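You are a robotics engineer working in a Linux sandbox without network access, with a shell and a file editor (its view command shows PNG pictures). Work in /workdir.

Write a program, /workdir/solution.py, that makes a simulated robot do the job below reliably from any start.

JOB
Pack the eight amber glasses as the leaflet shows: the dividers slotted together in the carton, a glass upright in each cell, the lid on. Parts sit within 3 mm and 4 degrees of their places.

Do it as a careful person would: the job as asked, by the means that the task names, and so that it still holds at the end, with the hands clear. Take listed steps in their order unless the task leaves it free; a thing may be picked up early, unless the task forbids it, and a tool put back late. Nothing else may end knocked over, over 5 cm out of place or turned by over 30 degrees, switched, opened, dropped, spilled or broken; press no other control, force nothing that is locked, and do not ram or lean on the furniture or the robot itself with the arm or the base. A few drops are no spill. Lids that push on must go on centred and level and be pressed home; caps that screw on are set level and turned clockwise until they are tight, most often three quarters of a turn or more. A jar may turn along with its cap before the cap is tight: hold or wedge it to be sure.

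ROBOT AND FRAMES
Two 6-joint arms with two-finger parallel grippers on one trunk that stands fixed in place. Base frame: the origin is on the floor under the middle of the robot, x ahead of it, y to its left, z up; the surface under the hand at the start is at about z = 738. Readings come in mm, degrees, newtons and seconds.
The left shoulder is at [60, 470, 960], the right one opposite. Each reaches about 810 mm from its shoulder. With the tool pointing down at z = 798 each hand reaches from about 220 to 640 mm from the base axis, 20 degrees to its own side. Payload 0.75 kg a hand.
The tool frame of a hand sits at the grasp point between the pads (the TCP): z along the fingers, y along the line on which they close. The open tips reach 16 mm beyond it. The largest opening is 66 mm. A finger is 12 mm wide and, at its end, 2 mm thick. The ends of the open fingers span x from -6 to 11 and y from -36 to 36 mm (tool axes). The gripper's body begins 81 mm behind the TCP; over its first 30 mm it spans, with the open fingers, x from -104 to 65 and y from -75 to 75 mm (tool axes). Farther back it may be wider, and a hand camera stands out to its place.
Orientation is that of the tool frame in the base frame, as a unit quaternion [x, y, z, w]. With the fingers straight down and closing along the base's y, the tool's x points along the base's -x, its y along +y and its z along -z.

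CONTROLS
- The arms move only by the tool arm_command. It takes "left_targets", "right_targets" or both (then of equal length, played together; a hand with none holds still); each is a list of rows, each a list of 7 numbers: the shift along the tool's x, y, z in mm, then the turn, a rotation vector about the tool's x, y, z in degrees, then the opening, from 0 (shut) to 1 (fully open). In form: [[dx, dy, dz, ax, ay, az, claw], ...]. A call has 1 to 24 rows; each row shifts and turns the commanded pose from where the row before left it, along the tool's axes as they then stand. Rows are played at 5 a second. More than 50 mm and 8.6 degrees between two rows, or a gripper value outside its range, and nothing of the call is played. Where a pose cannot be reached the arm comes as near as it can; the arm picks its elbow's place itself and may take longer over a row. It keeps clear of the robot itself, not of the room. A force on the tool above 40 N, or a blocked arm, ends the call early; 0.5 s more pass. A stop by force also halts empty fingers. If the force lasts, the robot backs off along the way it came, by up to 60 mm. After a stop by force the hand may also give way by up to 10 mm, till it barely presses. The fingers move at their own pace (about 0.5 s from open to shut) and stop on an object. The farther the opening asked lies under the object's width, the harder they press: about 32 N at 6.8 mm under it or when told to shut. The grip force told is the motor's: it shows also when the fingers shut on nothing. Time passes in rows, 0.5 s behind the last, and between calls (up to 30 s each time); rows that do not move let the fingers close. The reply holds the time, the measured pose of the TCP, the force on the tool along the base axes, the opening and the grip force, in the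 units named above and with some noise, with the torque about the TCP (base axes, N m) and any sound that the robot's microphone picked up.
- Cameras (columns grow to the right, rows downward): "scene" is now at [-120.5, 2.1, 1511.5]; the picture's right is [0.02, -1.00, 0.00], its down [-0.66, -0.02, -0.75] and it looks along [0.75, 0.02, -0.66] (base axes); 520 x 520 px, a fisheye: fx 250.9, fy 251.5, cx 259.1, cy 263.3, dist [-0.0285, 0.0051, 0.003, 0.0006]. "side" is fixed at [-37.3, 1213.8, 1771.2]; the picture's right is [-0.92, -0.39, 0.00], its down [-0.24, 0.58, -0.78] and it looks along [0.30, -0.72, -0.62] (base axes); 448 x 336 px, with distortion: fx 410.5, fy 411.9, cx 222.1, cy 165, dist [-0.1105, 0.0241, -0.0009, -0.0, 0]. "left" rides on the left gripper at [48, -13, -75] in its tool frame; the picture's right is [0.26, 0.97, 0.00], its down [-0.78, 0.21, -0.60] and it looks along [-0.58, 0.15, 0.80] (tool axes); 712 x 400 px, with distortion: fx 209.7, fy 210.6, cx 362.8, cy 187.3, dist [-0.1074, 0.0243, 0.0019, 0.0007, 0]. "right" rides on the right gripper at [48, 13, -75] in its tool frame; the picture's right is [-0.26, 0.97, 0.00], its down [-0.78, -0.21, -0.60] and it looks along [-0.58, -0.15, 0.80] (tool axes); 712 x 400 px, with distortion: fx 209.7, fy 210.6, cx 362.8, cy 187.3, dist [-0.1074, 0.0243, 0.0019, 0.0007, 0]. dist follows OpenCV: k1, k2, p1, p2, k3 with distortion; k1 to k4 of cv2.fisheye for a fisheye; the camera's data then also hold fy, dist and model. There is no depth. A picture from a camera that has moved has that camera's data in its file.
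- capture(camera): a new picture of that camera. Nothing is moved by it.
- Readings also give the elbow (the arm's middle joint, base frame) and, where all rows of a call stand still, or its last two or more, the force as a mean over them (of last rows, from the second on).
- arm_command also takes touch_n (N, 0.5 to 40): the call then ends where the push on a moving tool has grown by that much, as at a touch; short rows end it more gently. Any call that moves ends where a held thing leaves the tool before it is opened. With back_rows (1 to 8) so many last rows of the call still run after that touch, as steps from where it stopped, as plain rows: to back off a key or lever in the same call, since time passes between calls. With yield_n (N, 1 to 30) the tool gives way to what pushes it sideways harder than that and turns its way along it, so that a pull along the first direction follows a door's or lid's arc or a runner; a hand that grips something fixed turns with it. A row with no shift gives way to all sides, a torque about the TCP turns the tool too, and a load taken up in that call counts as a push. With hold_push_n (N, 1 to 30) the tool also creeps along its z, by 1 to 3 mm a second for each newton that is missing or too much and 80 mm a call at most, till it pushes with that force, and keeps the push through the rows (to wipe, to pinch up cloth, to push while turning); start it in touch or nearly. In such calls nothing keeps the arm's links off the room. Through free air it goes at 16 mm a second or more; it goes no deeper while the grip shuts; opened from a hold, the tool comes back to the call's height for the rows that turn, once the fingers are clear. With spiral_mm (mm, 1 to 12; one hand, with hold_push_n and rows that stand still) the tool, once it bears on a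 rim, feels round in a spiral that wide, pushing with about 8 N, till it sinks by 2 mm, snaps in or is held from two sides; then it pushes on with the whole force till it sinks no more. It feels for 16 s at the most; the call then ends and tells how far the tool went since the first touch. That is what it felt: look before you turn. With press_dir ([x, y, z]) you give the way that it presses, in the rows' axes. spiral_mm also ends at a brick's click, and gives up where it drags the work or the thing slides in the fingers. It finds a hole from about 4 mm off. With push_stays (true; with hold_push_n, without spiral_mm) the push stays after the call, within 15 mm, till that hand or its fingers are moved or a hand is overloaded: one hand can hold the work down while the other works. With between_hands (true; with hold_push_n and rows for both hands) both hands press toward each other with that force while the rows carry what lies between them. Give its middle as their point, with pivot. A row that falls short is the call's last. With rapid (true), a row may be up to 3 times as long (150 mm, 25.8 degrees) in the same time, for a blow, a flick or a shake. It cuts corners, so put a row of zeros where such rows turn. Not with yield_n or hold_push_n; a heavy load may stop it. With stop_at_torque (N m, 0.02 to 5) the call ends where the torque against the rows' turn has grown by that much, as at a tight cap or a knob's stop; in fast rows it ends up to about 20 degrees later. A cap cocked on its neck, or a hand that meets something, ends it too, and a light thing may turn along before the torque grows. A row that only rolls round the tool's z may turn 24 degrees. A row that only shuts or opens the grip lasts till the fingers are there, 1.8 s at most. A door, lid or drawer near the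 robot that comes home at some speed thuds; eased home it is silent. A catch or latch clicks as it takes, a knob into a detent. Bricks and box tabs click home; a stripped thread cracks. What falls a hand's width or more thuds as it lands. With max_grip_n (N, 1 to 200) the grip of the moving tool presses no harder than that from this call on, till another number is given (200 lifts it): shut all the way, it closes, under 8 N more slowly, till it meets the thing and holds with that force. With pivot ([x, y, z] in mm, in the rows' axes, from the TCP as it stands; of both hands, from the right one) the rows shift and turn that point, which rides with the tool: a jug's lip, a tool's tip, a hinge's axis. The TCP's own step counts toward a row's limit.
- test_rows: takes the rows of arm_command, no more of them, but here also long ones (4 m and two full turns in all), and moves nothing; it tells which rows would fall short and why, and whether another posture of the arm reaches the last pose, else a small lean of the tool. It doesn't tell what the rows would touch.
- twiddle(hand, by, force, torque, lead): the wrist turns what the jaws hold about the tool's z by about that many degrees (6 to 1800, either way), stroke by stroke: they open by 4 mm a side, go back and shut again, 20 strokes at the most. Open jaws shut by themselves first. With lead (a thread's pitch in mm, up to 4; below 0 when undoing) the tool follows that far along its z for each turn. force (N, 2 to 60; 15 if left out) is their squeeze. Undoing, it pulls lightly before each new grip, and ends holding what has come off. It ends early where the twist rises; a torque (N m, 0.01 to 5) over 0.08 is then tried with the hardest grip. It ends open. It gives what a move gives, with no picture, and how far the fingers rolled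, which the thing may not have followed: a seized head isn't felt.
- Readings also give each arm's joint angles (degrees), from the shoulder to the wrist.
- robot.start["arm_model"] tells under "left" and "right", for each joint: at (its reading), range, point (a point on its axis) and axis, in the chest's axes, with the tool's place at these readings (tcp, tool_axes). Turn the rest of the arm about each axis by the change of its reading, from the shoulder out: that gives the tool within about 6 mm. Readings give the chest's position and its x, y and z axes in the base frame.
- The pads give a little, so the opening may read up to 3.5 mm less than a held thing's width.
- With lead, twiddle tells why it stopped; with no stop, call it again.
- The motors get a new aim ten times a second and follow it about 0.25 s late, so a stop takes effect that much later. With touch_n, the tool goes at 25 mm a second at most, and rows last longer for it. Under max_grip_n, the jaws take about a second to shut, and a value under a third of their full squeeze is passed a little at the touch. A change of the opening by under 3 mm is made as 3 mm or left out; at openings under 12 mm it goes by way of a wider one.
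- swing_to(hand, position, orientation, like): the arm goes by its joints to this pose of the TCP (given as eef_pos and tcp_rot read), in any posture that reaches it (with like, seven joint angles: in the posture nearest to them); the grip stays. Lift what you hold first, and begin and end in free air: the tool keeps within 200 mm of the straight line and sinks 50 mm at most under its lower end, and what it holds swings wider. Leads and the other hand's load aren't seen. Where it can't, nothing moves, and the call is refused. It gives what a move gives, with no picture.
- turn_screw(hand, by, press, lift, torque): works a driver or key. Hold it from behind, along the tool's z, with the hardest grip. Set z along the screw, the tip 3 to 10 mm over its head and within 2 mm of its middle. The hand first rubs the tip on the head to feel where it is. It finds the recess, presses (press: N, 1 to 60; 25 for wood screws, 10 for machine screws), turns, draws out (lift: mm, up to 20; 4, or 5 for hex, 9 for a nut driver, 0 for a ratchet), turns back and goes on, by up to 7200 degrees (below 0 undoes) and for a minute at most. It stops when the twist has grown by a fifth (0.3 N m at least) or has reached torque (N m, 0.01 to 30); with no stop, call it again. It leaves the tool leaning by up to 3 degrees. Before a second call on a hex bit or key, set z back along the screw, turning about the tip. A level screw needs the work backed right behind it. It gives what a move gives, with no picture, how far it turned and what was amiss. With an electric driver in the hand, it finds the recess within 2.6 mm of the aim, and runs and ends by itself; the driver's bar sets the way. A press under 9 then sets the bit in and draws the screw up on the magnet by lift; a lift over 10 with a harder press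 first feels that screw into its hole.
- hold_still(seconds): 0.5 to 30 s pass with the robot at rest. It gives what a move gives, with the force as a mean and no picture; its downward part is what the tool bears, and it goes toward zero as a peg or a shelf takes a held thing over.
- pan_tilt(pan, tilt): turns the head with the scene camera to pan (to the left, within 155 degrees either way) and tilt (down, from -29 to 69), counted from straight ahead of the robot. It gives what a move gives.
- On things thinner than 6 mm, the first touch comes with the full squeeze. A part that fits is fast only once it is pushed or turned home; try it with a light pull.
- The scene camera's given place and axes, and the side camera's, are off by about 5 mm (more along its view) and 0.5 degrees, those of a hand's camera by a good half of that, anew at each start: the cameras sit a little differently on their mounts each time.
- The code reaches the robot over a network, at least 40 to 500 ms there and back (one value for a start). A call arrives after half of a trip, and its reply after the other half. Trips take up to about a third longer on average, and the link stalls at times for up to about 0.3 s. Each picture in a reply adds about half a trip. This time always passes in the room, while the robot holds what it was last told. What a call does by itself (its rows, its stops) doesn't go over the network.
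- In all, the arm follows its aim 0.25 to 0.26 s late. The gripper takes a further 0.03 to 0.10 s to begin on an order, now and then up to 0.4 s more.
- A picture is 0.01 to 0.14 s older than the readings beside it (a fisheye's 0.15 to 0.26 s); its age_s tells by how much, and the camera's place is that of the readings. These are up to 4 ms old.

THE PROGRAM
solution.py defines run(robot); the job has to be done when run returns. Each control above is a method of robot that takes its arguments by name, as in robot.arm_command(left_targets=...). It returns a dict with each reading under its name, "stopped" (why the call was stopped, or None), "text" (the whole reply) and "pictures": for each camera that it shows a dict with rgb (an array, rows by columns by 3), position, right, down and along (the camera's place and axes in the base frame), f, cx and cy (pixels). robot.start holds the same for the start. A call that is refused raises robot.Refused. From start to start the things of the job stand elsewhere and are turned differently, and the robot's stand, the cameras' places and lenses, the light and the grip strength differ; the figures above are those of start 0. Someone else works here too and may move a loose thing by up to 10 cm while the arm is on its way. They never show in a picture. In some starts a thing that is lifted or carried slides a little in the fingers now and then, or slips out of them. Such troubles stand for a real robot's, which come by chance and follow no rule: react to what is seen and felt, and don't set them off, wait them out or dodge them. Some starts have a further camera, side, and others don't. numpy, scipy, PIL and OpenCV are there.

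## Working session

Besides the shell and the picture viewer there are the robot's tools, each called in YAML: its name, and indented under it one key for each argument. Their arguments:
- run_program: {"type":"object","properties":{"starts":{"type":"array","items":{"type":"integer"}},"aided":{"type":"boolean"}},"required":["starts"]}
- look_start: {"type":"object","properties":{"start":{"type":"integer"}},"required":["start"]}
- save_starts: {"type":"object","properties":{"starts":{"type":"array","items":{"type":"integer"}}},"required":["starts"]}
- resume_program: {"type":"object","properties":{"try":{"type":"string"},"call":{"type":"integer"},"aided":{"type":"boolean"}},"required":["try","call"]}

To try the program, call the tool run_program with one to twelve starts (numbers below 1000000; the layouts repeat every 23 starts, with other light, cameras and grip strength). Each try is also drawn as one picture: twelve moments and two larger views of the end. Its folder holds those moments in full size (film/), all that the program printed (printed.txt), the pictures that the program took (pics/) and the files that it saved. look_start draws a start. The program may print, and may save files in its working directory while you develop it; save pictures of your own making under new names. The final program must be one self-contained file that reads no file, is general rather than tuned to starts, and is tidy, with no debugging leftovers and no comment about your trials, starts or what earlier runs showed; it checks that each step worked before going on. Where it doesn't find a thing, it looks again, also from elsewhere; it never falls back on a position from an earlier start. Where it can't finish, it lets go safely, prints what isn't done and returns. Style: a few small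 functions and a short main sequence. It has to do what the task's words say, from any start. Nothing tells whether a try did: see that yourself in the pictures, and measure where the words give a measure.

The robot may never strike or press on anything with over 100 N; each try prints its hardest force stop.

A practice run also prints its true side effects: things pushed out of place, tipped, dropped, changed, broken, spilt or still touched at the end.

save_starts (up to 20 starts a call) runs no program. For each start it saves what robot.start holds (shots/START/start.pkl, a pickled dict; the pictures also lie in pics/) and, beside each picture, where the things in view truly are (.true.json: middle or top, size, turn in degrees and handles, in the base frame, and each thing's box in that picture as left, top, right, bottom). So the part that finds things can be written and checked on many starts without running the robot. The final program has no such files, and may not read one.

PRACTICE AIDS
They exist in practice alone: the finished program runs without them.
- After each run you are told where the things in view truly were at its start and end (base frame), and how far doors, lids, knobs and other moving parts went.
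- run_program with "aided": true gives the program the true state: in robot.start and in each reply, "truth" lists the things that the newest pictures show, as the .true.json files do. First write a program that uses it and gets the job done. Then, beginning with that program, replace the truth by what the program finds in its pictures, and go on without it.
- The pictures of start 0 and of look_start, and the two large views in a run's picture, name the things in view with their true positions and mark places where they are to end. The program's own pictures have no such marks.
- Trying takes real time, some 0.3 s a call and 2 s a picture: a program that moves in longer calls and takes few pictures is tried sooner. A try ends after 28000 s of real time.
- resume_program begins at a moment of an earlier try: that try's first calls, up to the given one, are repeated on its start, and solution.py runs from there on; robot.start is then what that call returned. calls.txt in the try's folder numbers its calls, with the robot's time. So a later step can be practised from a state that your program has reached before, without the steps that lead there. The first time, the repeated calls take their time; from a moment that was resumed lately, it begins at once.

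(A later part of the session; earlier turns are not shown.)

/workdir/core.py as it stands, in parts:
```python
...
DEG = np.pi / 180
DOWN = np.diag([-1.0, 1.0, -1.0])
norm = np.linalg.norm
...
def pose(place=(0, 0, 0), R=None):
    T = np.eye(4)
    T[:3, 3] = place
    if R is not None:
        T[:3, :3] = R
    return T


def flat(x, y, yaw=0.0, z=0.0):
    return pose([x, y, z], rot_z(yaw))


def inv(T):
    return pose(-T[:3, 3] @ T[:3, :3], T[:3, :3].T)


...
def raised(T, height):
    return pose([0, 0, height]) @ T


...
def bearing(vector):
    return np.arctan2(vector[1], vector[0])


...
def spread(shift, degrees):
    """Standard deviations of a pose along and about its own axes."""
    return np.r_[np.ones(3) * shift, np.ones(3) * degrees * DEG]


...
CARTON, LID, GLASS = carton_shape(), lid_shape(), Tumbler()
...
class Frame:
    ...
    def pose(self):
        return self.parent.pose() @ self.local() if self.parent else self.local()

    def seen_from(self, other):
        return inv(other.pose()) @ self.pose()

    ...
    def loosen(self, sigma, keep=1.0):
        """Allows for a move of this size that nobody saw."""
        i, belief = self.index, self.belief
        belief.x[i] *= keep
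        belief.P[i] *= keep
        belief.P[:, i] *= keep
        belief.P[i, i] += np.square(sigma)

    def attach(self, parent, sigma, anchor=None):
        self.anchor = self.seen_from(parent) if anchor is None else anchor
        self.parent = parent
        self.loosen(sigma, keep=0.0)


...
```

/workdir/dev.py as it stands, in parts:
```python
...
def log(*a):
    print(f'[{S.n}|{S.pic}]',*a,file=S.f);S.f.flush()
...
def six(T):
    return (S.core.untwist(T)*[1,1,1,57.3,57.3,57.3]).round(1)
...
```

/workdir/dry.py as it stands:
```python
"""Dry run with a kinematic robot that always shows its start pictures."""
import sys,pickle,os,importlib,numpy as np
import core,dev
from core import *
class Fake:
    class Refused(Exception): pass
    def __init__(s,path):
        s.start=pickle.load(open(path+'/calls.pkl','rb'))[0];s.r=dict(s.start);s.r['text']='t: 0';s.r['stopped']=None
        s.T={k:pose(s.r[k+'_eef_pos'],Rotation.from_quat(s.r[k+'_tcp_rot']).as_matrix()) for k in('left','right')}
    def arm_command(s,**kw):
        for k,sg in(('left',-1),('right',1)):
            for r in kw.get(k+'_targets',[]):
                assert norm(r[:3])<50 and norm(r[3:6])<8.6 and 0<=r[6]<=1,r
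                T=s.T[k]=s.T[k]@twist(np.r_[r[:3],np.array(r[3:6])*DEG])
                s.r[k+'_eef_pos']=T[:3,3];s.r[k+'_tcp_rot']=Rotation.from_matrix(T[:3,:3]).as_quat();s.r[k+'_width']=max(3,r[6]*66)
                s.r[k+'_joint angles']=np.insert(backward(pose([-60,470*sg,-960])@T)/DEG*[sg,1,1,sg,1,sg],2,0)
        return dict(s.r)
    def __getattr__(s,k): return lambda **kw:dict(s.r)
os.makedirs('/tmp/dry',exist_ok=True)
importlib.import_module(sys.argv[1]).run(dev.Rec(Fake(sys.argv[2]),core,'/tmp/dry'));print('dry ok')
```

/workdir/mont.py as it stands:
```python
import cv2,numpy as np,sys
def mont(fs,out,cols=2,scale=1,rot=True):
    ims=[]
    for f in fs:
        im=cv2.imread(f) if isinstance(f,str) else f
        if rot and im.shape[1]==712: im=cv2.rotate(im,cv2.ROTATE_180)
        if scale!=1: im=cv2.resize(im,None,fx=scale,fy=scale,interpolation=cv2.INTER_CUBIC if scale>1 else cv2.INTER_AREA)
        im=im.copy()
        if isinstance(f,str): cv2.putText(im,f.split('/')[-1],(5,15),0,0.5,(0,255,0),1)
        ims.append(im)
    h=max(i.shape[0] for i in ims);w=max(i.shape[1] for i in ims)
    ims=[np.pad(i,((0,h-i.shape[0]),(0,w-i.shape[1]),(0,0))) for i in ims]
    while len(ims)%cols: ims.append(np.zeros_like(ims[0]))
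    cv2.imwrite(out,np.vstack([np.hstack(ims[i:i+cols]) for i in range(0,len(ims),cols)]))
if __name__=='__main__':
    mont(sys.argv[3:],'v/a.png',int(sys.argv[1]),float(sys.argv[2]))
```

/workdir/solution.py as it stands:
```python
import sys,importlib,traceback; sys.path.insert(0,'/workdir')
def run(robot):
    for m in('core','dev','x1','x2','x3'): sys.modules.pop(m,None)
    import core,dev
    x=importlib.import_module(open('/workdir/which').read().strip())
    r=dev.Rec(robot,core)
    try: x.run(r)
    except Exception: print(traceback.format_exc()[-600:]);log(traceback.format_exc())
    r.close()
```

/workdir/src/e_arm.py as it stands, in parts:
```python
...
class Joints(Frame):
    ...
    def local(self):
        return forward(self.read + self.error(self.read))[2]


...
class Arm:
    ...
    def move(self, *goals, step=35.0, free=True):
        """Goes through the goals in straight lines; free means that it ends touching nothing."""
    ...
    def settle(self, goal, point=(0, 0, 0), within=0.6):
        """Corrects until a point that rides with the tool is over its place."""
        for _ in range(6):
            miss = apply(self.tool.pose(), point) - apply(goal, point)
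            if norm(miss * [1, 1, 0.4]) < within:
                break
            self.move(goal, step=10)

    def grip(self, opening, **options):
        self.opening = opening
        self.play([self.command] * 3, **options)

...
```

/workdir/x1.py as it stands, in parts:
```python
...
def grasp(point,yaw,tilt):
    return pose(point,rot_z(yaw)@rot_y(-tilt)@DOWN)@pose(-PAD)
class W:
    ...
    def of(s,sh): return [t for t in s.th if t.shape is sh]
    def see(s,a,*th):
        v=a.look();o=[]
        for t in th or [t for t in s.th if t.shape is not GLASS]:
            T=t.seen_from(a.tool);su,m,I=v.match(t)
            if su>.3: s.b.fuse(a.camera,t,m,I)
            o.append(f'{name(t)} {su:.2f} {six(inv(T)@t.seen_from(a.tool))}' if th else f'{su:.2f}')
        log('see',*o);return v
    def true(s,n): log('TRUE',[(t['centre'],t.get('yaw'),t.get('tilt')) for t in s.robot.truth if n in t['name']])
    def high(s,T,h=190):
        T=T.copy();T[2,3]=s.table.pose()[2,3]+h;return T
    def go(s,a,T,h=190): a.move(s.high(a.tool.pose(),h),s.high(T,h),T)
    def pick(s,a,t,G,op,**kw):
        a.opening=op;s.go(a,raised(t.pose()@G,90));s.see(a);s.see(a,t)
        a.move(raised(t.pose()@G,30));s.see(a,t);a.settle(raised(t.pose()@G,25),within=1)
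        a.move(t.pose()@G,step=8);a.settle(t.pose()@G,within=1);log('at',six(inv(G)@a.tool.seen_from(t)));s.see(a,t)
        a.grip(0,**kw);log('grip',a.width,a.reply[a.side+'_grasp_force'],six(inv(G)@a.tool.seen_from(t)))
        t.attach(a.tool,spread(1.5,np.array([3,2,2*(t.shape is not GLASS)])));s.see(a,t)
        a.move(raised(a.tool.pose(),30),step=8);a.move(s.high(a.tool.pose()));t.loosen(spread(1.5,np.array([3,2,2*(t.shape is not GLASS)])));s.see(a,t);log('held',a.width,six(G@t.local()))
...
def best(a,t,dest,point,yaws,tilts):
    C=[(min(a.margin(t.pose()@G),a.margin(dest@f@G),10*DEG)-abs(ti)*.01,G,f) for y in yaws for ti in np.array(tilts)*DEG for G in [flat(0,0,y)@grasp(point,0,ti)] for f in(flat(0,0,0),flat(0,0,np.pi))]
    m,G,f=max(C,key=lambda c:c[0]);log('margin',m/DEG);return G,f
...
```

run_program:
  starts: [2]
  aided: true

```text
start 2: the program ran to its end; ended at 255 s after 165 calls; force stops 0; side effects: none; picture: runs/010_start2/film.png
truly, at the start (base frame, mm): glassware carton middle [382.0, -92.0, 770.0], turned -3.0 degrees; long divider middle [498.0, -323.0, 774.0], turned -2.0 degrees; short divider middle [502.0, -227.0, 774.0], turned -2.0 degrees; short divider middle [500.0, -259.0, 774.0], turned -2.0 degrees; short divider middle [499.0, -291.0, 774.0], turned -2.0 degrees; amber glass middle [604.0, 301.0, 780.0], turned -55.0 degrees; amber glass middle [619.0, -76.0, 780.0], turned -179.0 degrees; amber glass middle [364.0, 395.0, 780.0], turned 148.0 degrees; amber glass middle [363.0, 252.0, 780.0], turned -138.0 degrees; amber glass middle [650.0, 215.0, 780.0], turned -85.0 degrees; amber glass middle [545.0, 68.0, 780.0], turned -156.0 degrees; amber glass middle [287.0, 88.0, 780.0],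 turned 105.0 degrees; amber glass middle [521.0, 257.0, 780.0], turned -25.0 degrees; carton lid middle [553.0, -520.0, 785.0], turned -48.0 degrees; slotted block middle [500.0, -275.0, 751.0], turned -2.0 degrees
truly, at the end (base frame, mm): glassware carton middle [382.0, -91.0, 770.0], turned -4.0 degrees; long divider middle [383.0, -92.0, 770.0], turned -2.0 degrees; short divider middle [323.0, -90.0, 800.0], turned 85.0 degrees; short divider middle [443.0, -94.0, 770.0], turned 87.0 degrees; short divider middle [383.0, -92.0, 770.0], turned 86.0 degrees; amber glass middle [604.0, 301.0, 780.0], turned -55.0 degrees; amber glass middle [619.0, -76.0, 780.0], turned -179.0 degrees; amber glass middle [364.0, 395.0, 780.0], turned 148.0 degrees; amber glass middle [363.0, 252.0, 780.0], turned -138.0 degrees; amber glass middle [650.0, 215.0, 780.0], turned -85.0 degrees; amber glass middle [545.0, 68.0, 780.0], turned -156.0 degrees; amber glass middle [287.0, 88.0, 780.0], turned 105.0 degrees; amber glass middle [521.0, 257.0, 780.0], turned -25.0 degrees; carton lid middle [553.0, -520.0, 785.0], turned -48.0 degrees; slotted block middle [499.0, -276.0, 751.0], turned -2.0 degrees
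```

```bash
cd /workdir && cat runs/010_start2/log.txt | tr -s ' ' | cut -c1-200 | head -75
```

```text
[0|0] margin 10.0
[2|1] see 0.79 0.84 0.56 0.40 0.41 0.48
[3|2] see long 0.57 [0. 0. 0. 0. 0. 0.]
[5|3] see long 0.54 [ 0.1 0. 0.2 0. -0. 0. ]
[10|3] at [-0.8 -0.3 0.3 0.3 -0.1 0. ]
[11|4] see long 0.46 [ 0.3 -0. 0.1 0. 0. -0. ]
[12|4] grip 2.9 32.9 [ 1.3 -0.6 0.4 0.4 -0.2 0.2]
[13|5] see long 0.41 [-0.9 0.2 -0.3 0.9 -0.3 0. ]
[16|6] see long 0.46 [ 0.1 -1.2 -0.8 -1.1 0.5 -0.3]
[16|6] held 2.9 [ 0.3 -0.1 -0.6 0.1 0.3 -0.1]
[18|7] see carton 0.50 [-1.1 -1.1 0.9 0. 0.1 0.1] long 0.46 [-0.2 -0.1 -0.3 0.1 0.3 -0.1]
[24|7] over [ 0.9 -1.1 61.1 -0.1 -0.1 -0.2]
[25|8] see carton 0.37 [-0.2 -0.2 -0.7 -0.1 -0.1 -0.1] long 0.48 [-0.1 -0. -0.2 0. 0.1 -0. ]
[25|8] over [ 1.2 -1. 61.7 -0. 0.2 -0.2]
[27|8] over [-0.2 -0.1 62. 0.1 0. 0.1]
[28|9] see carton 0.39 [ 0.4 -0. 0.2 -0. -0.1 -0.1] long 0.48 [-0. -0. -0.1 0. 0.1 -0. ]
[28|9] over [-0.5 -0.1 61.7 0.2 0.2 0.1]
[29|9] down 52 [-0.1 0.7 52.8 -0. -0.3 0.1]
[30|10] see carton 0.53 [-0.1 0.5 0.2 -0.1 0. -0.1] long 0.48 [-0. -0. -0.1 -0. 0. 0. ]
[31|10] down 42 [-0.8 0.9 42.6 0. 0.1 -0.2]
[32|11] see carton 0.58 [ 0.4 0.1 -0. -0.1 0.1 0. ] long 0.49 [-0. -0.1 0. 0. 0.2 0.1]
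[33|11] down 20 [ 0.5 0.9 21.5 0.1 -0.1 0.1]
[34|12] see carton 0.50 [ 0.2 0.2 0. -0.1 0. 0. ] long 0.48 [-0.1 0.1 0. -0.1 0.1 0.1]
[35|12] down 3 [0.2 0.7 3.7 0. 0. 0.3]
[36|13] see carton 0.47 [ 0.2 -0. -0. -0. 0. 0. ] long 0.48 [-0. -0. 0.1 -0.1 0. 0.1]
[37|13] down [-0.4 0.3 -2.2 -0.1 0.1 0.3]
[38|14] see carton 0.38 [ 0.1 -0.1 0. -0. 0. 0. ] long 0.53 [-0. 0. 0.1 -0. -0. 0. ]
[40|15] see carton 0.37 [-0.2 0. -0. -0. 0. 0. ] long 0.57 [ 0.6 0.1 0.8 1.6 -0.7 -0. ]
[40|15] let go [-0.2 0.9 -1.3 1.7 -0.6 0.3]
[43|16] see carton 0.41 [-1.2 -0.2 -0.5 0. 0.1 0. ] long 0.66 [ 0.6 0.8 0.3 -0.9 0.2 -0.1]
[43|16] END [ 0.8 1.8 -0.8 0.8 -0.4 0.2]
[43|16] TRUE [([381.0, -90.0, 770.0], -3.0, 1)]
[43|16] margin 10.0
[45|17] see 0.88 0.71 0.66 0.50 0.44 0.30
[46|18] see short 0.31 [ 0.5 0.4 0. 0.3 -0. -0. ]
[48|19] see short 0.49 [ 0.2 -0.2 0.2 0.2 -0. -0. ]
[51|19] at [-0.5 -0.6 -0.2 -0.2 -0.3 0.1]
[52|20] see short 0.46 [-0.2 0. -0. 0.2 0. 0. ]
[53|20] grip 2.9 32.9 [-0.7 -0.5 -0.2 0.1 -0.4 0.1]
[54|21] see short 0.41 [ 0.7 0.5 0. 1. -0. 0.3]
[57|22] see short 0.35 [ 1. -1. 0.8 -1. 0.5 -0.5]
[57|22] held 2.9 [ 0.7 0. 0.8 0. 0.8 -0.1]
[59|23] see carton 0.55 [ 0.6 -1.8 -0.8 -0.2 -0.1 -0. ] short 0.51 [ 0.1 0.1 -0.1 0.1 -0.2 0.1] long 0.62 [-0.5 0.1 1.5 -0.4 0.7 -0.1]
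[65|23] over [-0.1 0.4 60.9 -0. -0.1 -0. ]
[66|24] see carton 0.50 [-0.6 -0.6 -0.7 0. -0.1 0.1] short 0.51 [ 0.1 -0. -0.1 0. -0.1 -0. ] long 0.70 [ 0.2 -0.3 0. -0.1 0.1 0.1]
[66|24] over [ 0.7 -0.1 61.5 0. -0.2 -0.2]
[71|24] over [-0.3 -0.5 60.9 0.1 -0. -0.4]
[72|25] see carton 0.50 [-0.1 0.1 0. -0. -0. 0. ] short 0.50 [ 0. -0. -0. 0. -0. 0.] long 0.68 [ 0. -0. 0.2 -0.1 0.1 0. ]
[72|25] over [-0.3 -0.6 60.8 0.1 -0.1 -0.4]
[73|25] down 51 [ 0.1 -0.3 51.6 0. 0.3 0.1]
[74|26] see carton 0.50 [-0.1 -0.1 0.1 -0. -0. 0. ] short 0.53 [ 0. -0. -0. 0. -0. -0.] long 0.65 [ 0.1 -0.1 0.1 -0. 0.1 0. ]
[75|26] down 41 [ 1.3 -0.1 41.4 -0.1 0.2 0.1]
[76|27] see carton 0.49 [-0.1 0.4 0. 0. 0. 0. ] short 0.62 [-0.1 -0. -0.1 -0. 0.1 -0. ] long 0.70 [0. 0.1 0.1 0.1 0. 0. ]
[77|27] down 20 [ 2.2 0.6 21.1 -0.1 -0.1 -0.1]
[78|28] see carton 0.40 [ 0.2 0.4 0.2 0.1 0. -0.1] short 0.66 [-0. 0. 0. -0. -0. -0.] long 0.62 [-0.4 0.4 0.2 0.2 0.1 0. ]
[79|28] down 3 [ 1.1 1. 3.9 -0.1 -0.1 0.2]
[80|29] see carton 0.42 [ 0.1 0.2 0.1 -0. 0.1 -0. ] short 0.71 [-0. -0.1 0.1 -0.1 0. -0. ] long 0.56 [-0.5 -0.6 -0.3 0.4 0. 0.1]
[81|29] down [ 1.8 0.5 0.6 -0.3 -0.1 -0. ]
[82|30] see carton 0.42 [ 0.2 0.3 0.1 -0. 0.1 -0.1] short 0.69 [-0. 0. 0.1 0. 0. -0. ] long 0.57 [-0.4 0.1 0.2 -0.2 -0. -0. ]
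[84|31] see carton 0.38 [ 0.1 0.1 0. -0. 0. -0. ] short 0.79 [-0.9 2.5 -0.9 3.2 1.7 -0.4]
[84|31] let go [ 0.5 2.8 -0.4 2.9 1.5 -0.4]
[87|32] see carton 0.51 [ 0.3 1.7 -0.5 0.1 -0. 0.1] short 0.84 [-1.8 -0.9 -0.4 -1. -1.5 0.4] long 0.66 [-0.2 -0.3 -0.1 -0.1 -0. -0. ]
[87|32] END [-1.2 1.9 -0.7 2. 0.2 -0. ]
[87|32] TRUE [([501.0, -228.0, 774.0], -2.0, 0), ([500.0, -260.0, 774.0], -2.0, 0), ([379.0, -89.0, 770.0], 87.0, 0)]
[87|32] margin 10.0
[89|33] see 0.90 0.70 0.44 0.35 0.39 0.00
[90|34] see short 0.40 [ 0.3 -0.1 -0. 0. -0. -0. ]
[92|35] see short 0.40 [-0.2 -0.1 -0.1 -0. -0. -0.1]
[94|35] at [ 0.1 -0.6 0.2 -0.1 -0.1 -0. ]
[95|36] see short 0.37 [-0.1 -0.1 -0. -0. -0. -0.1]
[96|36] grip 2.9 33.0 [-0. -0.7 0.5 -0. -0.1 -0.1]
[97|37] see short 0.40 [1.1 0.3 0.1 0.8 0.1 0.2]
[100|38] see short 0.36 [-0.7 -0.9 0.5 -0.9 0.4 -0.4]
[100|38] held 2.9 [ 0.3 0. 1.2 -0.1 0.5 -0.2]
[102|39] see carton 0.51 [-1. -1.2 1.8 -0.1 0.2 0.2] short 0.55 [ 0. 0.1 -0.1 0.2 -0.5 0.2] long 0.53 [ 0.1 -0.3 -0.1 -0.2 0.1 -0. ]
```

```bash
cd /workdir && cat runs/010_start2/log.txt | tr -s ' ' | cut -c1-200 | tail -20; cd runs/010_start2/dbg; python3 - <<'E'
import sys;sys.path.insert(0,'/workdir')
from mont import *
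mont([cv2.imread(f'{i:03d}.jpg')[130:690,270:1130] for i in(3,9,25,57,62,64)],'/workdir/v/a.png',2)
E
```

```text
[147|56] over [-0.6 0.1 61.8 0.1 -0.3 0.2]
[149|56] over [ 0. 0.4 60.9 -0.1 0. 0. ]
[150|57] see carton 0.54 [-0.1 0.2 -0.1 0. -0. -0. ] short 0.53 [ 0.1 0. -0.1 0. -0.1 0. ] long 0.70 [ 0. -0.2 -0. -0.1 0. -0. ]
[150|57] over [-0. 0.3 60.9 -0.1 -0.1 0.1]
[151|57] down 51 [ 2.3 -0.6 54.3 -0.3 -0.4 0. ]
[152|58] see carton 0.52 [-0.3 0.2 -0. 0. -0. -0. ] short 0.51 [-0.1 0. 0.1 0.1 0.3 0.1] long 0.70 [ 0.1 -0.2 -0. -0. 0. -0. ]
[153|58] down 41 [ 4.4 -0.5 45.4 -0.4 -0.6 0.1]
[154|59] see carton 0.22 [ 0. 0. 0. -0. 0. -0.] short 0.41 [-0.3 -0.1 0.3 0.4 1.1 1.1] long 0.46 [-0. -0.8 -0.2 0.1 -0. -0. ]
[155|59] down 20 [ 7.3 -1.3 32.2 -0.7 -1.2 0.7]
[156|60] see carton 0.22 [0. 0. 0. 0. 0. 0.] short 0.30 [-0.3 0.3 -0.2 1.7 2.1 1.4] long 0.16 [ 0. 0. 0. -0. 0. -0.]
[157|60] down 3 [11.3 -4.3 26.8 -1.2 -2. 0.7]
[158|61] see carton 0.46 [-0.7 -0.6 0.5 -0.1 -0. -0. ] short 0.13 [0. 0. 0. 0. 0. 0.] long 0.37 [-0. -0.9 -0.6 -0. -0.1 0.2]
[159|61] down [14.7 -6.1 23.7 -1.7 -3. 0.4]
[160|62] see carton 0.55 [ 1. 0.4 0.3 0.1 -0.1 -0.1] short 0.13 [0. 0. 0. 0. 0. 0.] long 0.35 [ 0. -0.4 -0.2 0. -0.1 0.2]
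[162|63] see carton 0.45 [-0.1 0.4 0.1 -0. -0. -0.1] short 0.28 [0. 0. 0. 0. 0. 0.]
[162|63] let go [ 1.4 -0.3 -2.4 0.2 -0.3 -0.1]
[165|64] see carton 0.42 [ 0.9 1.1 0.1 0.1 -0.1 0. ] short 0.37 [-1.6 -2.3 0.7 5.6 -1.9 3.9] long 0.33 [ 0. -0.8 -0.5 -0. -0.1 0.3]
[165|64] END [ 0.6 -2.6 -1.5 5.9 -1.9 3.4]
[165|64] TRUE [([323.0, -90.0, 800.0], 85.0, 27), ([443.0, -94.0, 770.0], 87.0, 1), ([383.0, -92.0, 770.0], 86.0, 1)]
[165|64] TRUE [([382.0, -91.0, 770.0], -4.0, 0), ([553.0, -520.0, 785.0], -48.0, 0)]
```

View /workdir/v/a.png

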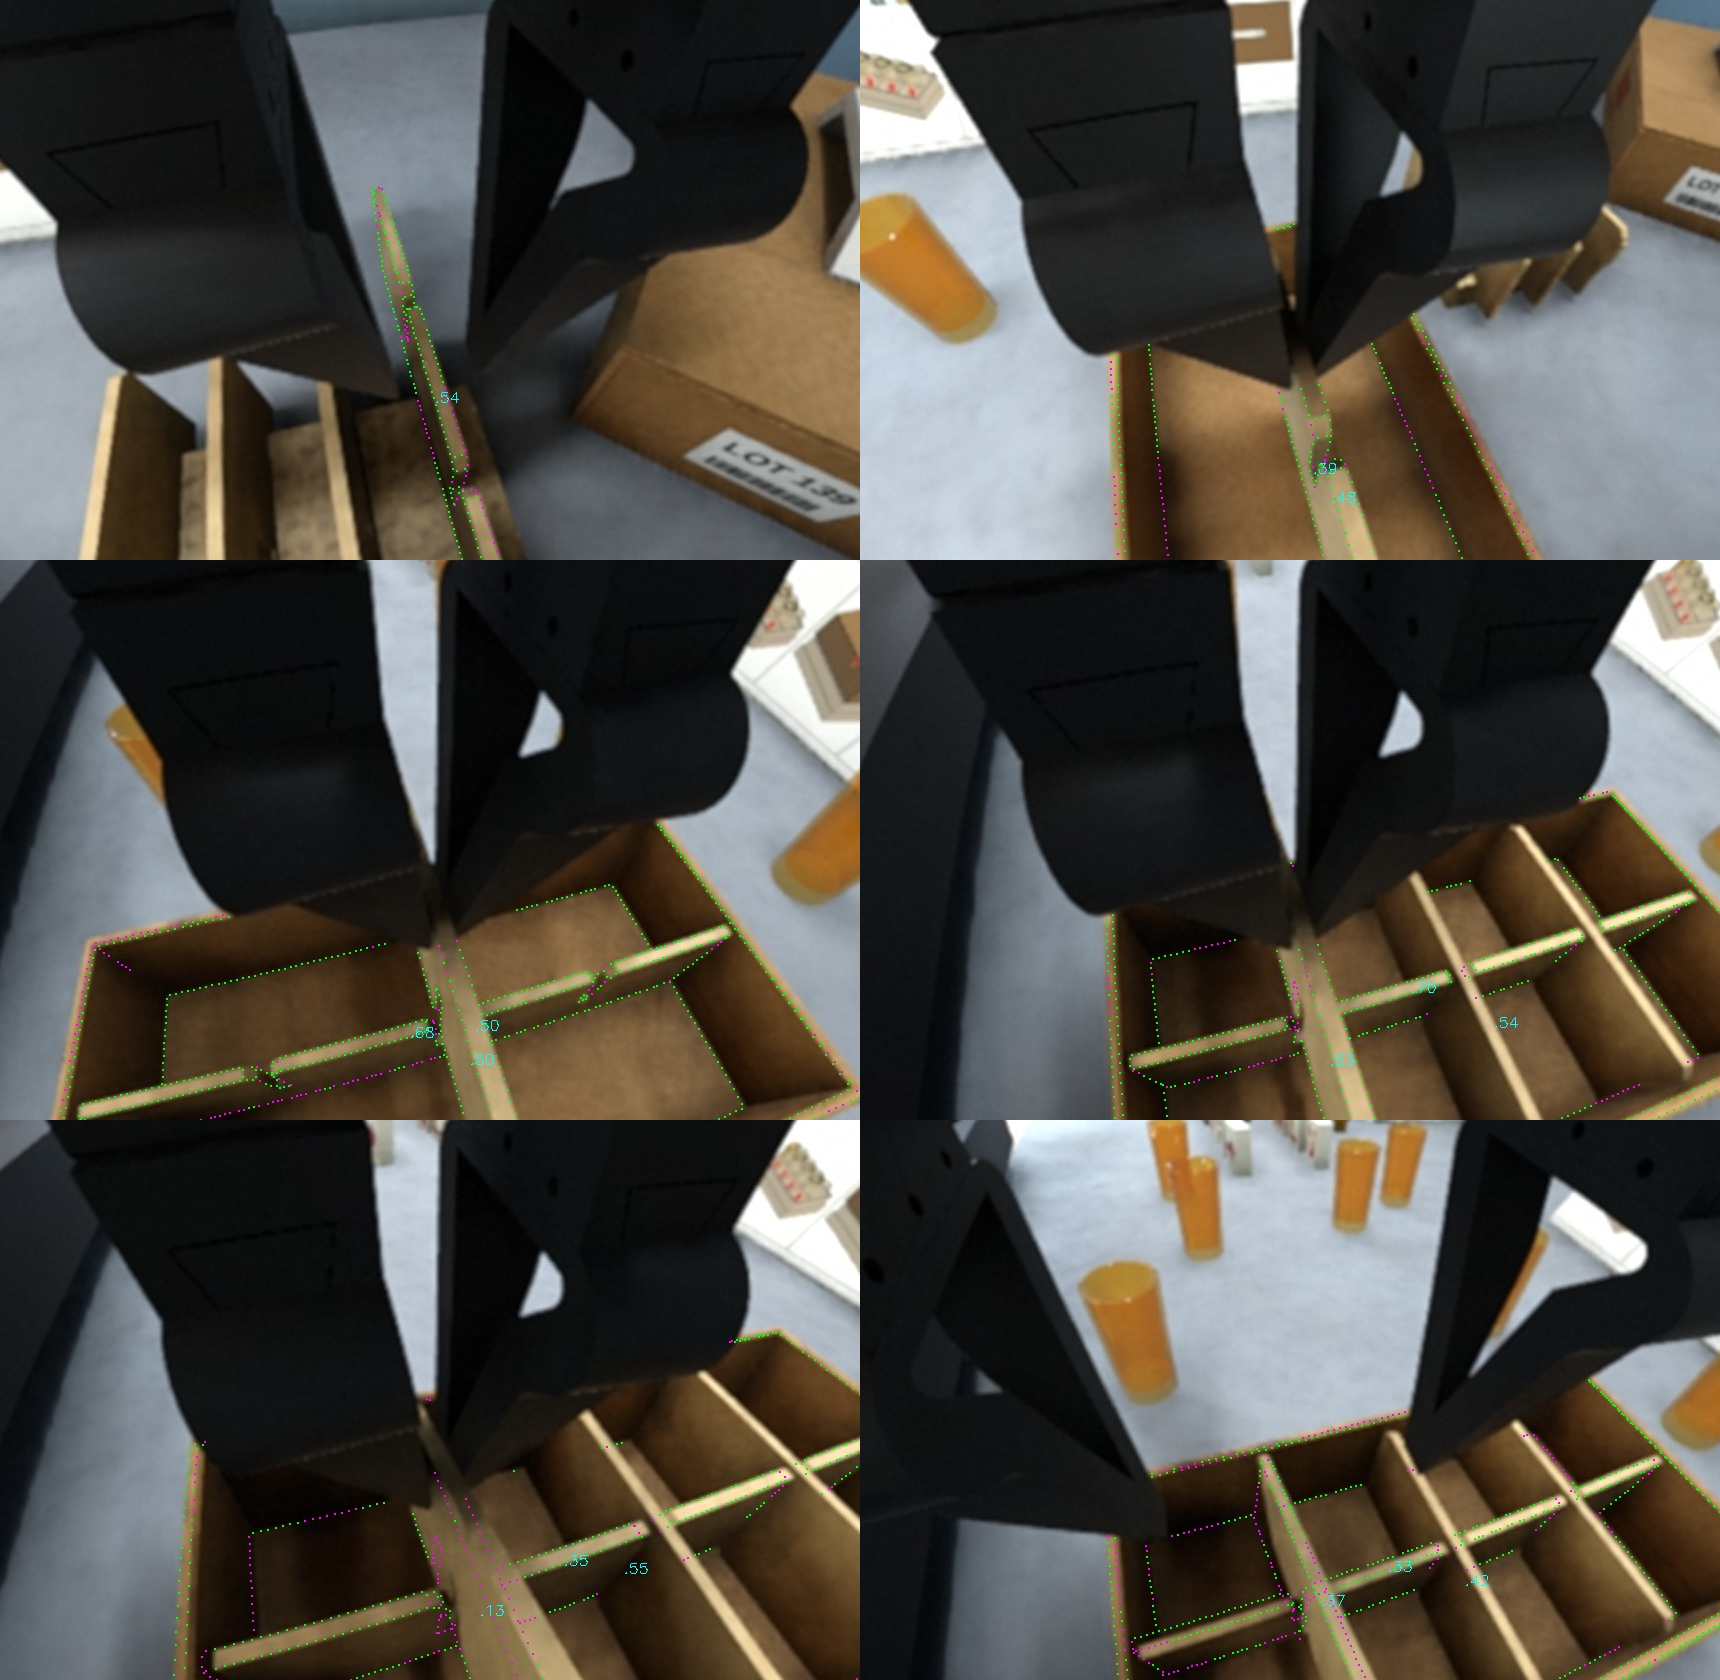

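```bash
cd /workdir && cat > x2.py <<'E'
from x1 import *
def run(robot):
    w=W(robot);R,L=w.R,w.L;z=w.table.pose()[2,3]
    GS=spread(1.5,np.array([3,3,0]))
    for (x,y),(u,v),tilt,h in (((745,312),(560,400),50,66),((330,23),(300,200),10,64)):
        g=min(w.of(GLASS),key=lambda g:norm(g.pose()[:2,3]-[x,y]));g.anchor=flat(x,y)
        G=grasp([0,0,h],bearing([x-60,y-470]),tilt*DEG)
        w.pick(L,g,G,66,max_grip_n=15)
        for i in range(3):
            robot.hold_still(seconds=10);g.loosen(GS);w.see(L,g);log('held',L.width,six(g.pose()))
        w.true('glass')
        T=flat(u,v,0,z)@inv(g.local());w.go(L,raised(T,20));g.loosen(GS);w.see(L,g);L.move(raised(T,-2),step=4,free=False);log(six(g.pose()))
        L.grip(66);g.attach(w.table,spread([2,2,.1],0),flat(u,v));w.see(L,g);L.move(raised(T,60),step=10);w.see(L,g);w.true('glass')
    L.move(w.high(L.tool.pose()),pose([300,400,1000],DOWN))
    c=w.carton
    G=grasp([-85,-60.6,44],0,0)
    w.pick(R,c,G,24,max_grip_n=200);w.true('carton')
    T=flat(390,-70,0,z)@inv(c.local());w.go(R,raised(T,20));c.loosen(spread(2,3));w.see(R,c);w.true('carton');R.move(raised(T,-2),step=4,free=False)
    R.grip(24);c.attach(w.table,spread([3,3,.1],np.array([0,0,2])),flat(390,-70));R.move(raised(T,40),step=10);R.opening=66;R.move(raised(T,100));w.see(R,c);w.true('carton')
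    l=w.lid
    G,f=best(R,l,c.pose(),[0,0,78],[0,np.pi],range(0,40,5))
    w.pick(R,l,G,50)
    L.move(grasp([330,130,z+220],-70*DEG,35*DEG));w.see(L,c,l)
    goal=lambda h:raised(c.pose()@f@inv(l.local()),h)
    err=lambda:six(inv(f)@l.seen_from(c))
    w.go(R,goal(90));l.loosen(spread(1,2));w.see(L,c,l);w.see(R,l);w.true('carton')
    for i in range(2):
        R.settle(goal(66),l.local()[:3,3]);l.loosen(spread(.5,.5));w.see(L,c,l);w.see(R,l);log('over',err())
    for h in (58,50,40,30,20,10,0):
        R.move(goal(h),step=4,free=False);l.loosen(spread(.5,.5));c.loosen(spread([.5,.5,0],np.array([0,0,.3])));w.see(L,c,l);log('down',h,err(),R.reply['right_ft_force']);w.true('carton')
    R.move(goal(26),step=4,free=False);R.grip(50);R.move(raised(R.tool.pose(),100),step=15);w.see(L,c);w.true('carton')
E
echo x2 > which; export OPENBLAS_NUM_THREADS=1; python3 dry.py x2 runs/009_start2
```

```text
dry ok
```

run_program:
  starts: [0]
  aided: true

```text
start 0: the program ran to its end; ended at 222 s after 127 calls; force stops 0; side effects: none; picture: runs/011_start0/film.png
truly, at the start (base frame, mm): glassware carton middle [524.0, -47.0, 768.0], turned 43.0 degrees; long divider middle [499.0, -314.0, 772.0], turned -7.0 degrees; short divider middle [510.0, -219.0, 772.0], turned -7.0 degrees; short divider middle [507.0, -251.0, 772.0], turned -7.0 degrees; short divider middle [503.0, -282.0, 772.0], turned -7.0 degrees; amber glass middle [485.0, 138.0, 778.0], turned 116.0 degrees; amber glass middle [330.0, 23.0, 778.0], turned -141.0 degrees; amber glass middle [607.0, 210.0, 778.0], turned -29.0 degrees; amber glass middle [745.0, 312.0, 778.0], turned 116.0 degrees; amber glass middle [626.0, 137.0, 778.0], turned -178.0 degrees; amber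 glass middle [489.0, 318.0, 778.0], turned -159.0 degrees; amber glass middle [398.0, 318.0, 778.0], turned 17.0 degrees; amber glass middle [635.0, 302.0, 778.0], turned -64.0 degrees; carton lid middle [499.0, -464.0, 783.0], turned -178.0 degrees; letter o block middle [449.0, 618.0, 767.0], turned -93.0 degrees; letter f block middle [447.0, 538.0, 767.0], turned -94.0 degrees
truly, at the end (base frame, mm): glassware carton middle [392.0, -67.0, 768.0], turned -1.0 degrees; long divider middle [499.0, -314.0, 772.0], turned -7.0 degrees; short divider middle [510.0, -219.0, 772.0], turned -7.0 degrees; short divider middle [507.0, -251.0, 772.0], turned -7.0 degrees; short divider middle [503.0, -282.0, 772.0], turned -7.0 degrees; amber glass middle [485.0, 138.0, 778.0], turned 116.0 degrees; amber glass middle [305.0, 199.0, 778.0], turned -139.0 degrees; amber glass middle [607.0, 210.0, 778.0], turned -29.0 degrees; amber glass middle [573.0, 393.0, 778.0], turned 116.0 degrees; amber glass middle [626.0, 137.0, 778.0], turned -178.0 degrees; amber glass middle [489.0, 318.0, 778.0], turned -159.0 degrees; amber glass middle [398.0, 318.0, 778.0], turned 17.0 degrees; amber glass middle [635.0, 302.0, 778.0], turned -64.0 degrees; carton lid middle [391.0, -67.0, 811.0], turned -1.0 degrees; slotted block middle [505.0, -267.0, 749.0], turned -7.0 degrees; arrow block middle [446.0, 458.0, 767.0], turned -87.0 degrees
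```

```bash
cd /workdir && cat runs/011_start0/log.txt | tr -s ' ' | sed 's/\.0\b//g' | cut -c1-260
```

```text
[2|1] see 0.00 0.00 0.00 0.00 0.00 0.00
[3|2] see glass 0.85 [-4.1 0.8 3.2 -1.8 0.8 1.5]
[5|3] see glass 0.67 [ 0.6 0.8 -0.4 -0.8 -1. 0.1]
[8|3] at [-1.5 -0.4 -0.7 -0.2 -0.2 -0.2]
[9|4] see glass 0.59 [-0.1 -0.9 -0.9 -0.1 0.3 0.1]
[10|4] grip 41.8 15.8 [-2.3 -0.3 -1. -0. -0.4 -0. ]
[11|5] see glass 0.64 [ 0.8 -0.6 -0.6 -0.1 -2.1 0. ]
[14|6] see glass 0.53 [-0.4 0.2 0.3 0.2 1.2 -0. ]
[14|6] held 41.8 [-0.8 0.2 -2.8 0.2 -0.5 -0. ]
[16|7] see glass 0.45 [-2. 0.1 0.3 0.1 1.3 -0. ]
[16|7] held 41.8 [734.2 311.4 847.3 0.3 1. -0.4]
[18|8] see glass 0.48 [-0.9 0.1 0.2 0. 0.9 -0. ]
[18|8] held 41.8 [733.3 311.5 847.5 0.3 1.8 -0.4]
[20|9] see glass 0.48 [-0.6 0. 0.2 0.1 0.6 0. ]
[20|9] held 41.8 [732.8 311.5 847.7 0.4 2.5 -0.4]
[20|9] TRUE [([524, -47, 768], 43, 0), ([485, 138, 778], 116, 0), ([330, 23, 778], -141, 0), ([607, 210, 778], -29, 0), ([741, 308, 888], 116, 0), ([626, 137, 778], -178, 0), ([489, 318, 778], -159, 0), ([398, 318, 778], 17, 0), ([635, 302, 778], -64, 0)]
[22|10] see glass 0.58 [-0.7 0. -0.1 -0. -0.2 0. ]
[23|10] [559.9 398.4 736. -0.1 -0.5 -0.1]
[25|11] see glass 0.53 [ 3.9 -2.3 -3. 0.2 0.1 -0.2]
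[27|12] see glass 0.87 [-0.6 0.3 -0.1 0.1 0.1 0. ]
[27|12] TRUE [([524, -47, 768], 43, 0), ([485, 138, 778], 116, 0), ([330, 23, 778], -141, 0), ([607, 210, 778], -29, 0), ([573, 393, 778], 116, 0), ([626, 137, 778], -178, 0), ([489, 318, 778], -159, 0), ([398, 318, 778], 17, 0), ([635, 302, 778], -64, 0)]
[29|13] see 0.83 0.74 0.50 0.59 0.55 0.54
[30|14] see glass 0.57 [-4.5 4.9 3.5 0.1 0.6 -0.1]
[32|15] see glass 0.44 [-0.8 0.6 0.1 0. 0.1 -0. ]
[35|15] at [-0. 0.4 -0.2 -0. 0.4 0. ]
[36|16] see glass 0.39 [ 0. 0.2 -0.4 0. -0. 0. ]
[37|16] grip 41.4 15.9 [-0.7 0.3 -0.6 -0.2 0.3 0.4]
[38|17] see glass 0.40 [-0.8 -2.1 -1.2 -0.6 1.2 0. ]
[41|18] see glass 0.48 [ 1.6 2.8 1.6 0.6 -2.4 -0. ]
[41|18] held 41.4 [ 0.1 0.5 -0.4 -0.4 -1. 0.3]
[43|19] see glass 0.43 [-0. 0. 0.3 -0.1 -0.3 0. ]
[43|19] held 41.4 [326.4 25.3 848.5 -0.2 -1.5 -0.3]
[45|20] see glass 0.48 [-0.1 0.1 0.1 -0. -0.2 0. ]
[45|20] held 41.4 [326.3 25.4 848.6 -0.2 -1.7 -0.3]
[47|21] see glass 0.49 [ 0.1 -0.1 -0.1 -0. 0.1 0. ]
[47|21] held 41.4 [326.4 25.3 848.5 -0.2 -1.6 -0.3]
[47|21] TRUE [([524, -47, 768], 43, 0), ([485, 138, 778], 116, 0), ([329, 22, 887], -141, 0), ([607, 210, 778], -29, 0), ([573, 393, 778], 116, 0), ([626, 137, 778], -178, 0), ([489, 318, 778], -159, 0), ([398, 318, 778], 17, 0), ([635, 302, 778], -64, 0)]
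[49|22] see glass 0.44 [-1.5 -2.9 -1.9 -0.5 2.2 0. ]
[50|22] [301.7 197.4 738.4 -0.9 1.8 0.3]
[52|23] see glass 0.36 [ 1.3 0.3 0.5 -0.1 0.2 -0.1]
[54|24] see glass 0.49 [ 0.5 0.9 0.3 0.2 -0. 0. ]
[54|24] TRUE [([524, -47, 768], 43, 0), ([485, 138, 778], 116, 0), ([305, 199, 778], -139, 0), ([607, 210, 778], -29, 0), ([573, 393, 778], 116, 0), ([626, 137, 778], -178, 0), ([489, 318, 778], -159, 0), ([398, 318, 778], 17, 0), ([635, 302, 778], -64, 0)]
[57|25] see 0.96 0.54 0.84 0.48 0.31 0.37
[58|26] see carton 0.55 [ 0. -0.1 0.1 -0.1 -0.1 0. ]
[60|27] see carton 0.39 [ 0. 0.1 0.6 -0. -0.2 0.1]
[65|27] at [ 0.2 0.3 1.4 0.1 -0.3 -0.3]
[66|28] see carton 0.33 [-0. -0.4 0.4 0.1 -0.1 0. ]
[67|28] grip 3 32.2 [ 0.7 0.2 1.9 0.3 -0. -0.2]
[68|29] see carton 0.35 [ 0. -2. 4.9 -3. -0.1 -0.5]
[71|30] see carton 0.40 [-0.2 -0.3 0.1 0.1 -0.2 0.4]
[71|30] held 3 [ 0.7 -2.4 7.3 -2.6 -0.3 -0.3]
[71|30] TRUE [([525, -49, 897], 43, 1), ([499, -464, 783], -178, 0)]
[73|31] see carton 0.33 [-0.1 -0.1 -0.1 -0.3 0.1 0. ]
[73|31] TRUE [([391, -72, 786], 0, 3), ([499, -464, 783], -178, 0)]
[78|32] see carton 0.57 [-2.8 3.5 -0.8 -0.2 0. 0.4]
[78|32] TRUE [([389, -71, 768], 0, 0), ([499, -464, 783], -178, 0)]
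[78|32] margin 10
[80|33] see 0.79 0.38 0.52 0.81 0.75 0.47
[81|34] see lid 0.80 [ 0.1 0. 0.1 0. 0. -0. ]
[83|35] see lid 0.74 [ 0. -0.4 0.2 0. -0. 0. ]
[88|35] at [ 0.8 0.3 -0.7 -0.1 0.1 0. ]
[89|36] see lid 0.72 [ 0. 0.1 -0.2 0. -0. 0. ]
[90|36] grip 15 31.3 [ 0.7 0.3 -1.3 -0.2 0. 0.1]
[91|37] see lid 0.75 [-0.1 -0.6 0.5 0.1 -0. 0.1]
[94|38] see lid 0.62 [ 0. -0.2 0.1 -0.1 0. 0.1]
[94|38] held 15 [-0.8 -0.2 -0.7 0.2 -0. 0.2]
[96|39] see carton 0.73 [ 2.4 -0.4 -0.2 0. -0. 0.4] lid 0.71 [-2.5 -0.6 1.6 0.1 0.1 0.2]
[99|40] see carton 0.51 [-0. 0.3 -0.1 -0. -0. -0. ] lid 0.60 [ 0.7 0.7 -0.6 -0.9 0.4 -0.2]
[100|41] see lid 0.76 [-0.2 -0.1 0.4 0.8 -0.2 0.3]
[100|41] TRUE [([389, -71, 768], 0, 0), ([392, -69, 873], 0, 1)]
[104|42] see carton 0.47 [-0. 0.1 -0. -0. 0. -0. ] lid 0.57 [ 0. -1.5 -0.1 -0.2 0. -0.1]
[105|43] see lid 0.35 [-0.1 0.4 -0.1 0.1 -0.1 0.1]
[105|43] over [ 0.3 -1.2 64.7 -0. -0.2 0.1]
[108|44] see carton 0.47 [-0. 0. -0. -0. 0. -0.] lid 0.59 [ 0. -0.5 0. -0.1 -0. 0. ]
[109|45] see lid 0.36 [-0. 0.2 -0.1 0.1 -0. -0. ]
[109|45] over [ 0.3 -0.7 65.4 -0. -0. -0. ]
[111|46] see carton 0.54 [-0. 0.2 -0. -0. 0. -0.1] lid 0.83 [-0. -0.1 -0. -0. 0.1 0. ]
[111|46] down 58 [ 0.5 -0.8 59.9 -0.1 0.1 0.1] [0.4, 0.9, 2.9]
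[111|46] TRUE [([389, -71, 768], 0, 0), ([390, -71, 842], 0, 1)]
[113|47] see carton 0.51 [ 0.1 0.5 -0. -0. 0. -0.1] lid 0.85 [-0. 0.1 -0.1 -0. 0.1 -0.1]
[113|47] down 50 [ 0.4 -0.4 52.6 -0.1 0.1 0. ] [1.5, 1.5, 3.7]
[113|47] TRUE [([389, -70, 768], 0, 0), ([390, -70, 835], 0, 1)]
[115|48] see carton 0.48 [ 0.1 0.1 -0. -0. 0. -0. ] lid 0.88 [ 0. 0. -0.1 0.2 -0. 0. ]
[115|48] down 40 [-1.2 -0.4 42.3 0.1 0. -0. ] [1.1, 1.2, 3]
[115|48] TRUE [([389, -70, 768], 0, 0), ([388, -70, 825], 0, 0)]
[117|49] see carton 0.58 [ 0. -0.4 0. 0. -0. 0. ] lid 0.63 [ 0.3 -0.2 -0.1 -0. -0. -0.1]
[117|49] down 30 [-0.3 0.5 32.3 0.1 0. -0.1] [2.1, 1.9, 2.6]
[117|49] TRUE [([389, -70, 768], 0, 0), ([389, -69, 815], 0, 0)]
[119|50] see carton 0.69 [ 0.1 0.4 0. 0. 0. -0.1] lid 0.73 [-0. -0.2 -0.1 -0.1 -0.1 -0. ]
[119|50] down 20 [ 0.2 1.4 27.7 0.2 -0.4 0.2] [2.6, 2.9, 12.8]
[119|50] TRUE [([389, -69, 768], 0, 0), ([389, -68, 810], 0, 0)]
[121|51] see carton 0.88 [ 0.6 1.1 0. 0. -0. -0.1] lid 0.73 [-0.5 -0.6 0.5 -0.4 0.2 0.1]
[121|51] down 10 [ 1.2 2.1 27.1 0.6 -0.6 0.4] [0, -0.6, 20.3]
[121|51] TRUE [([390, -68, 768], 0, 0), ([390, -67, 810], 0, 0)]
[123|52] see carton 0.73 [ 1.3 2.3 -0. -0. 0. -0.2] lid 0.71 [-1.1 -1.3 1.7 -0.6 0.5 0.4]
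[123|52] down 0 [ 2.6 2.9 26.1 1.2 -1. 0.7] [-5.9, -4.8, 24.9]
[123|52] TRUE [([392, -66, 767], 0, 0), ([392, -64, 810], 0, 0)]
[127|53] see carton 0.13 [0. 0. 0. 0. 0. 0.]
[127|53] TRUE [([392, -67, 768], -1, 0), ([391, -67, 811], -1, 0)]
```

```bash
cd /workdir
cd runs/011_start0/dbg; python3 - <<'E'
import sys;sys.path.insert(0,'/workdir')
from mont import *
mont([cv2.imread(f'{i:03d}.jpg')[130:760,270:1130] for i in(2,6,14,18,44,53)],'/workdir/v/a.png',2,.9)
E
```

```text
(no output)
```

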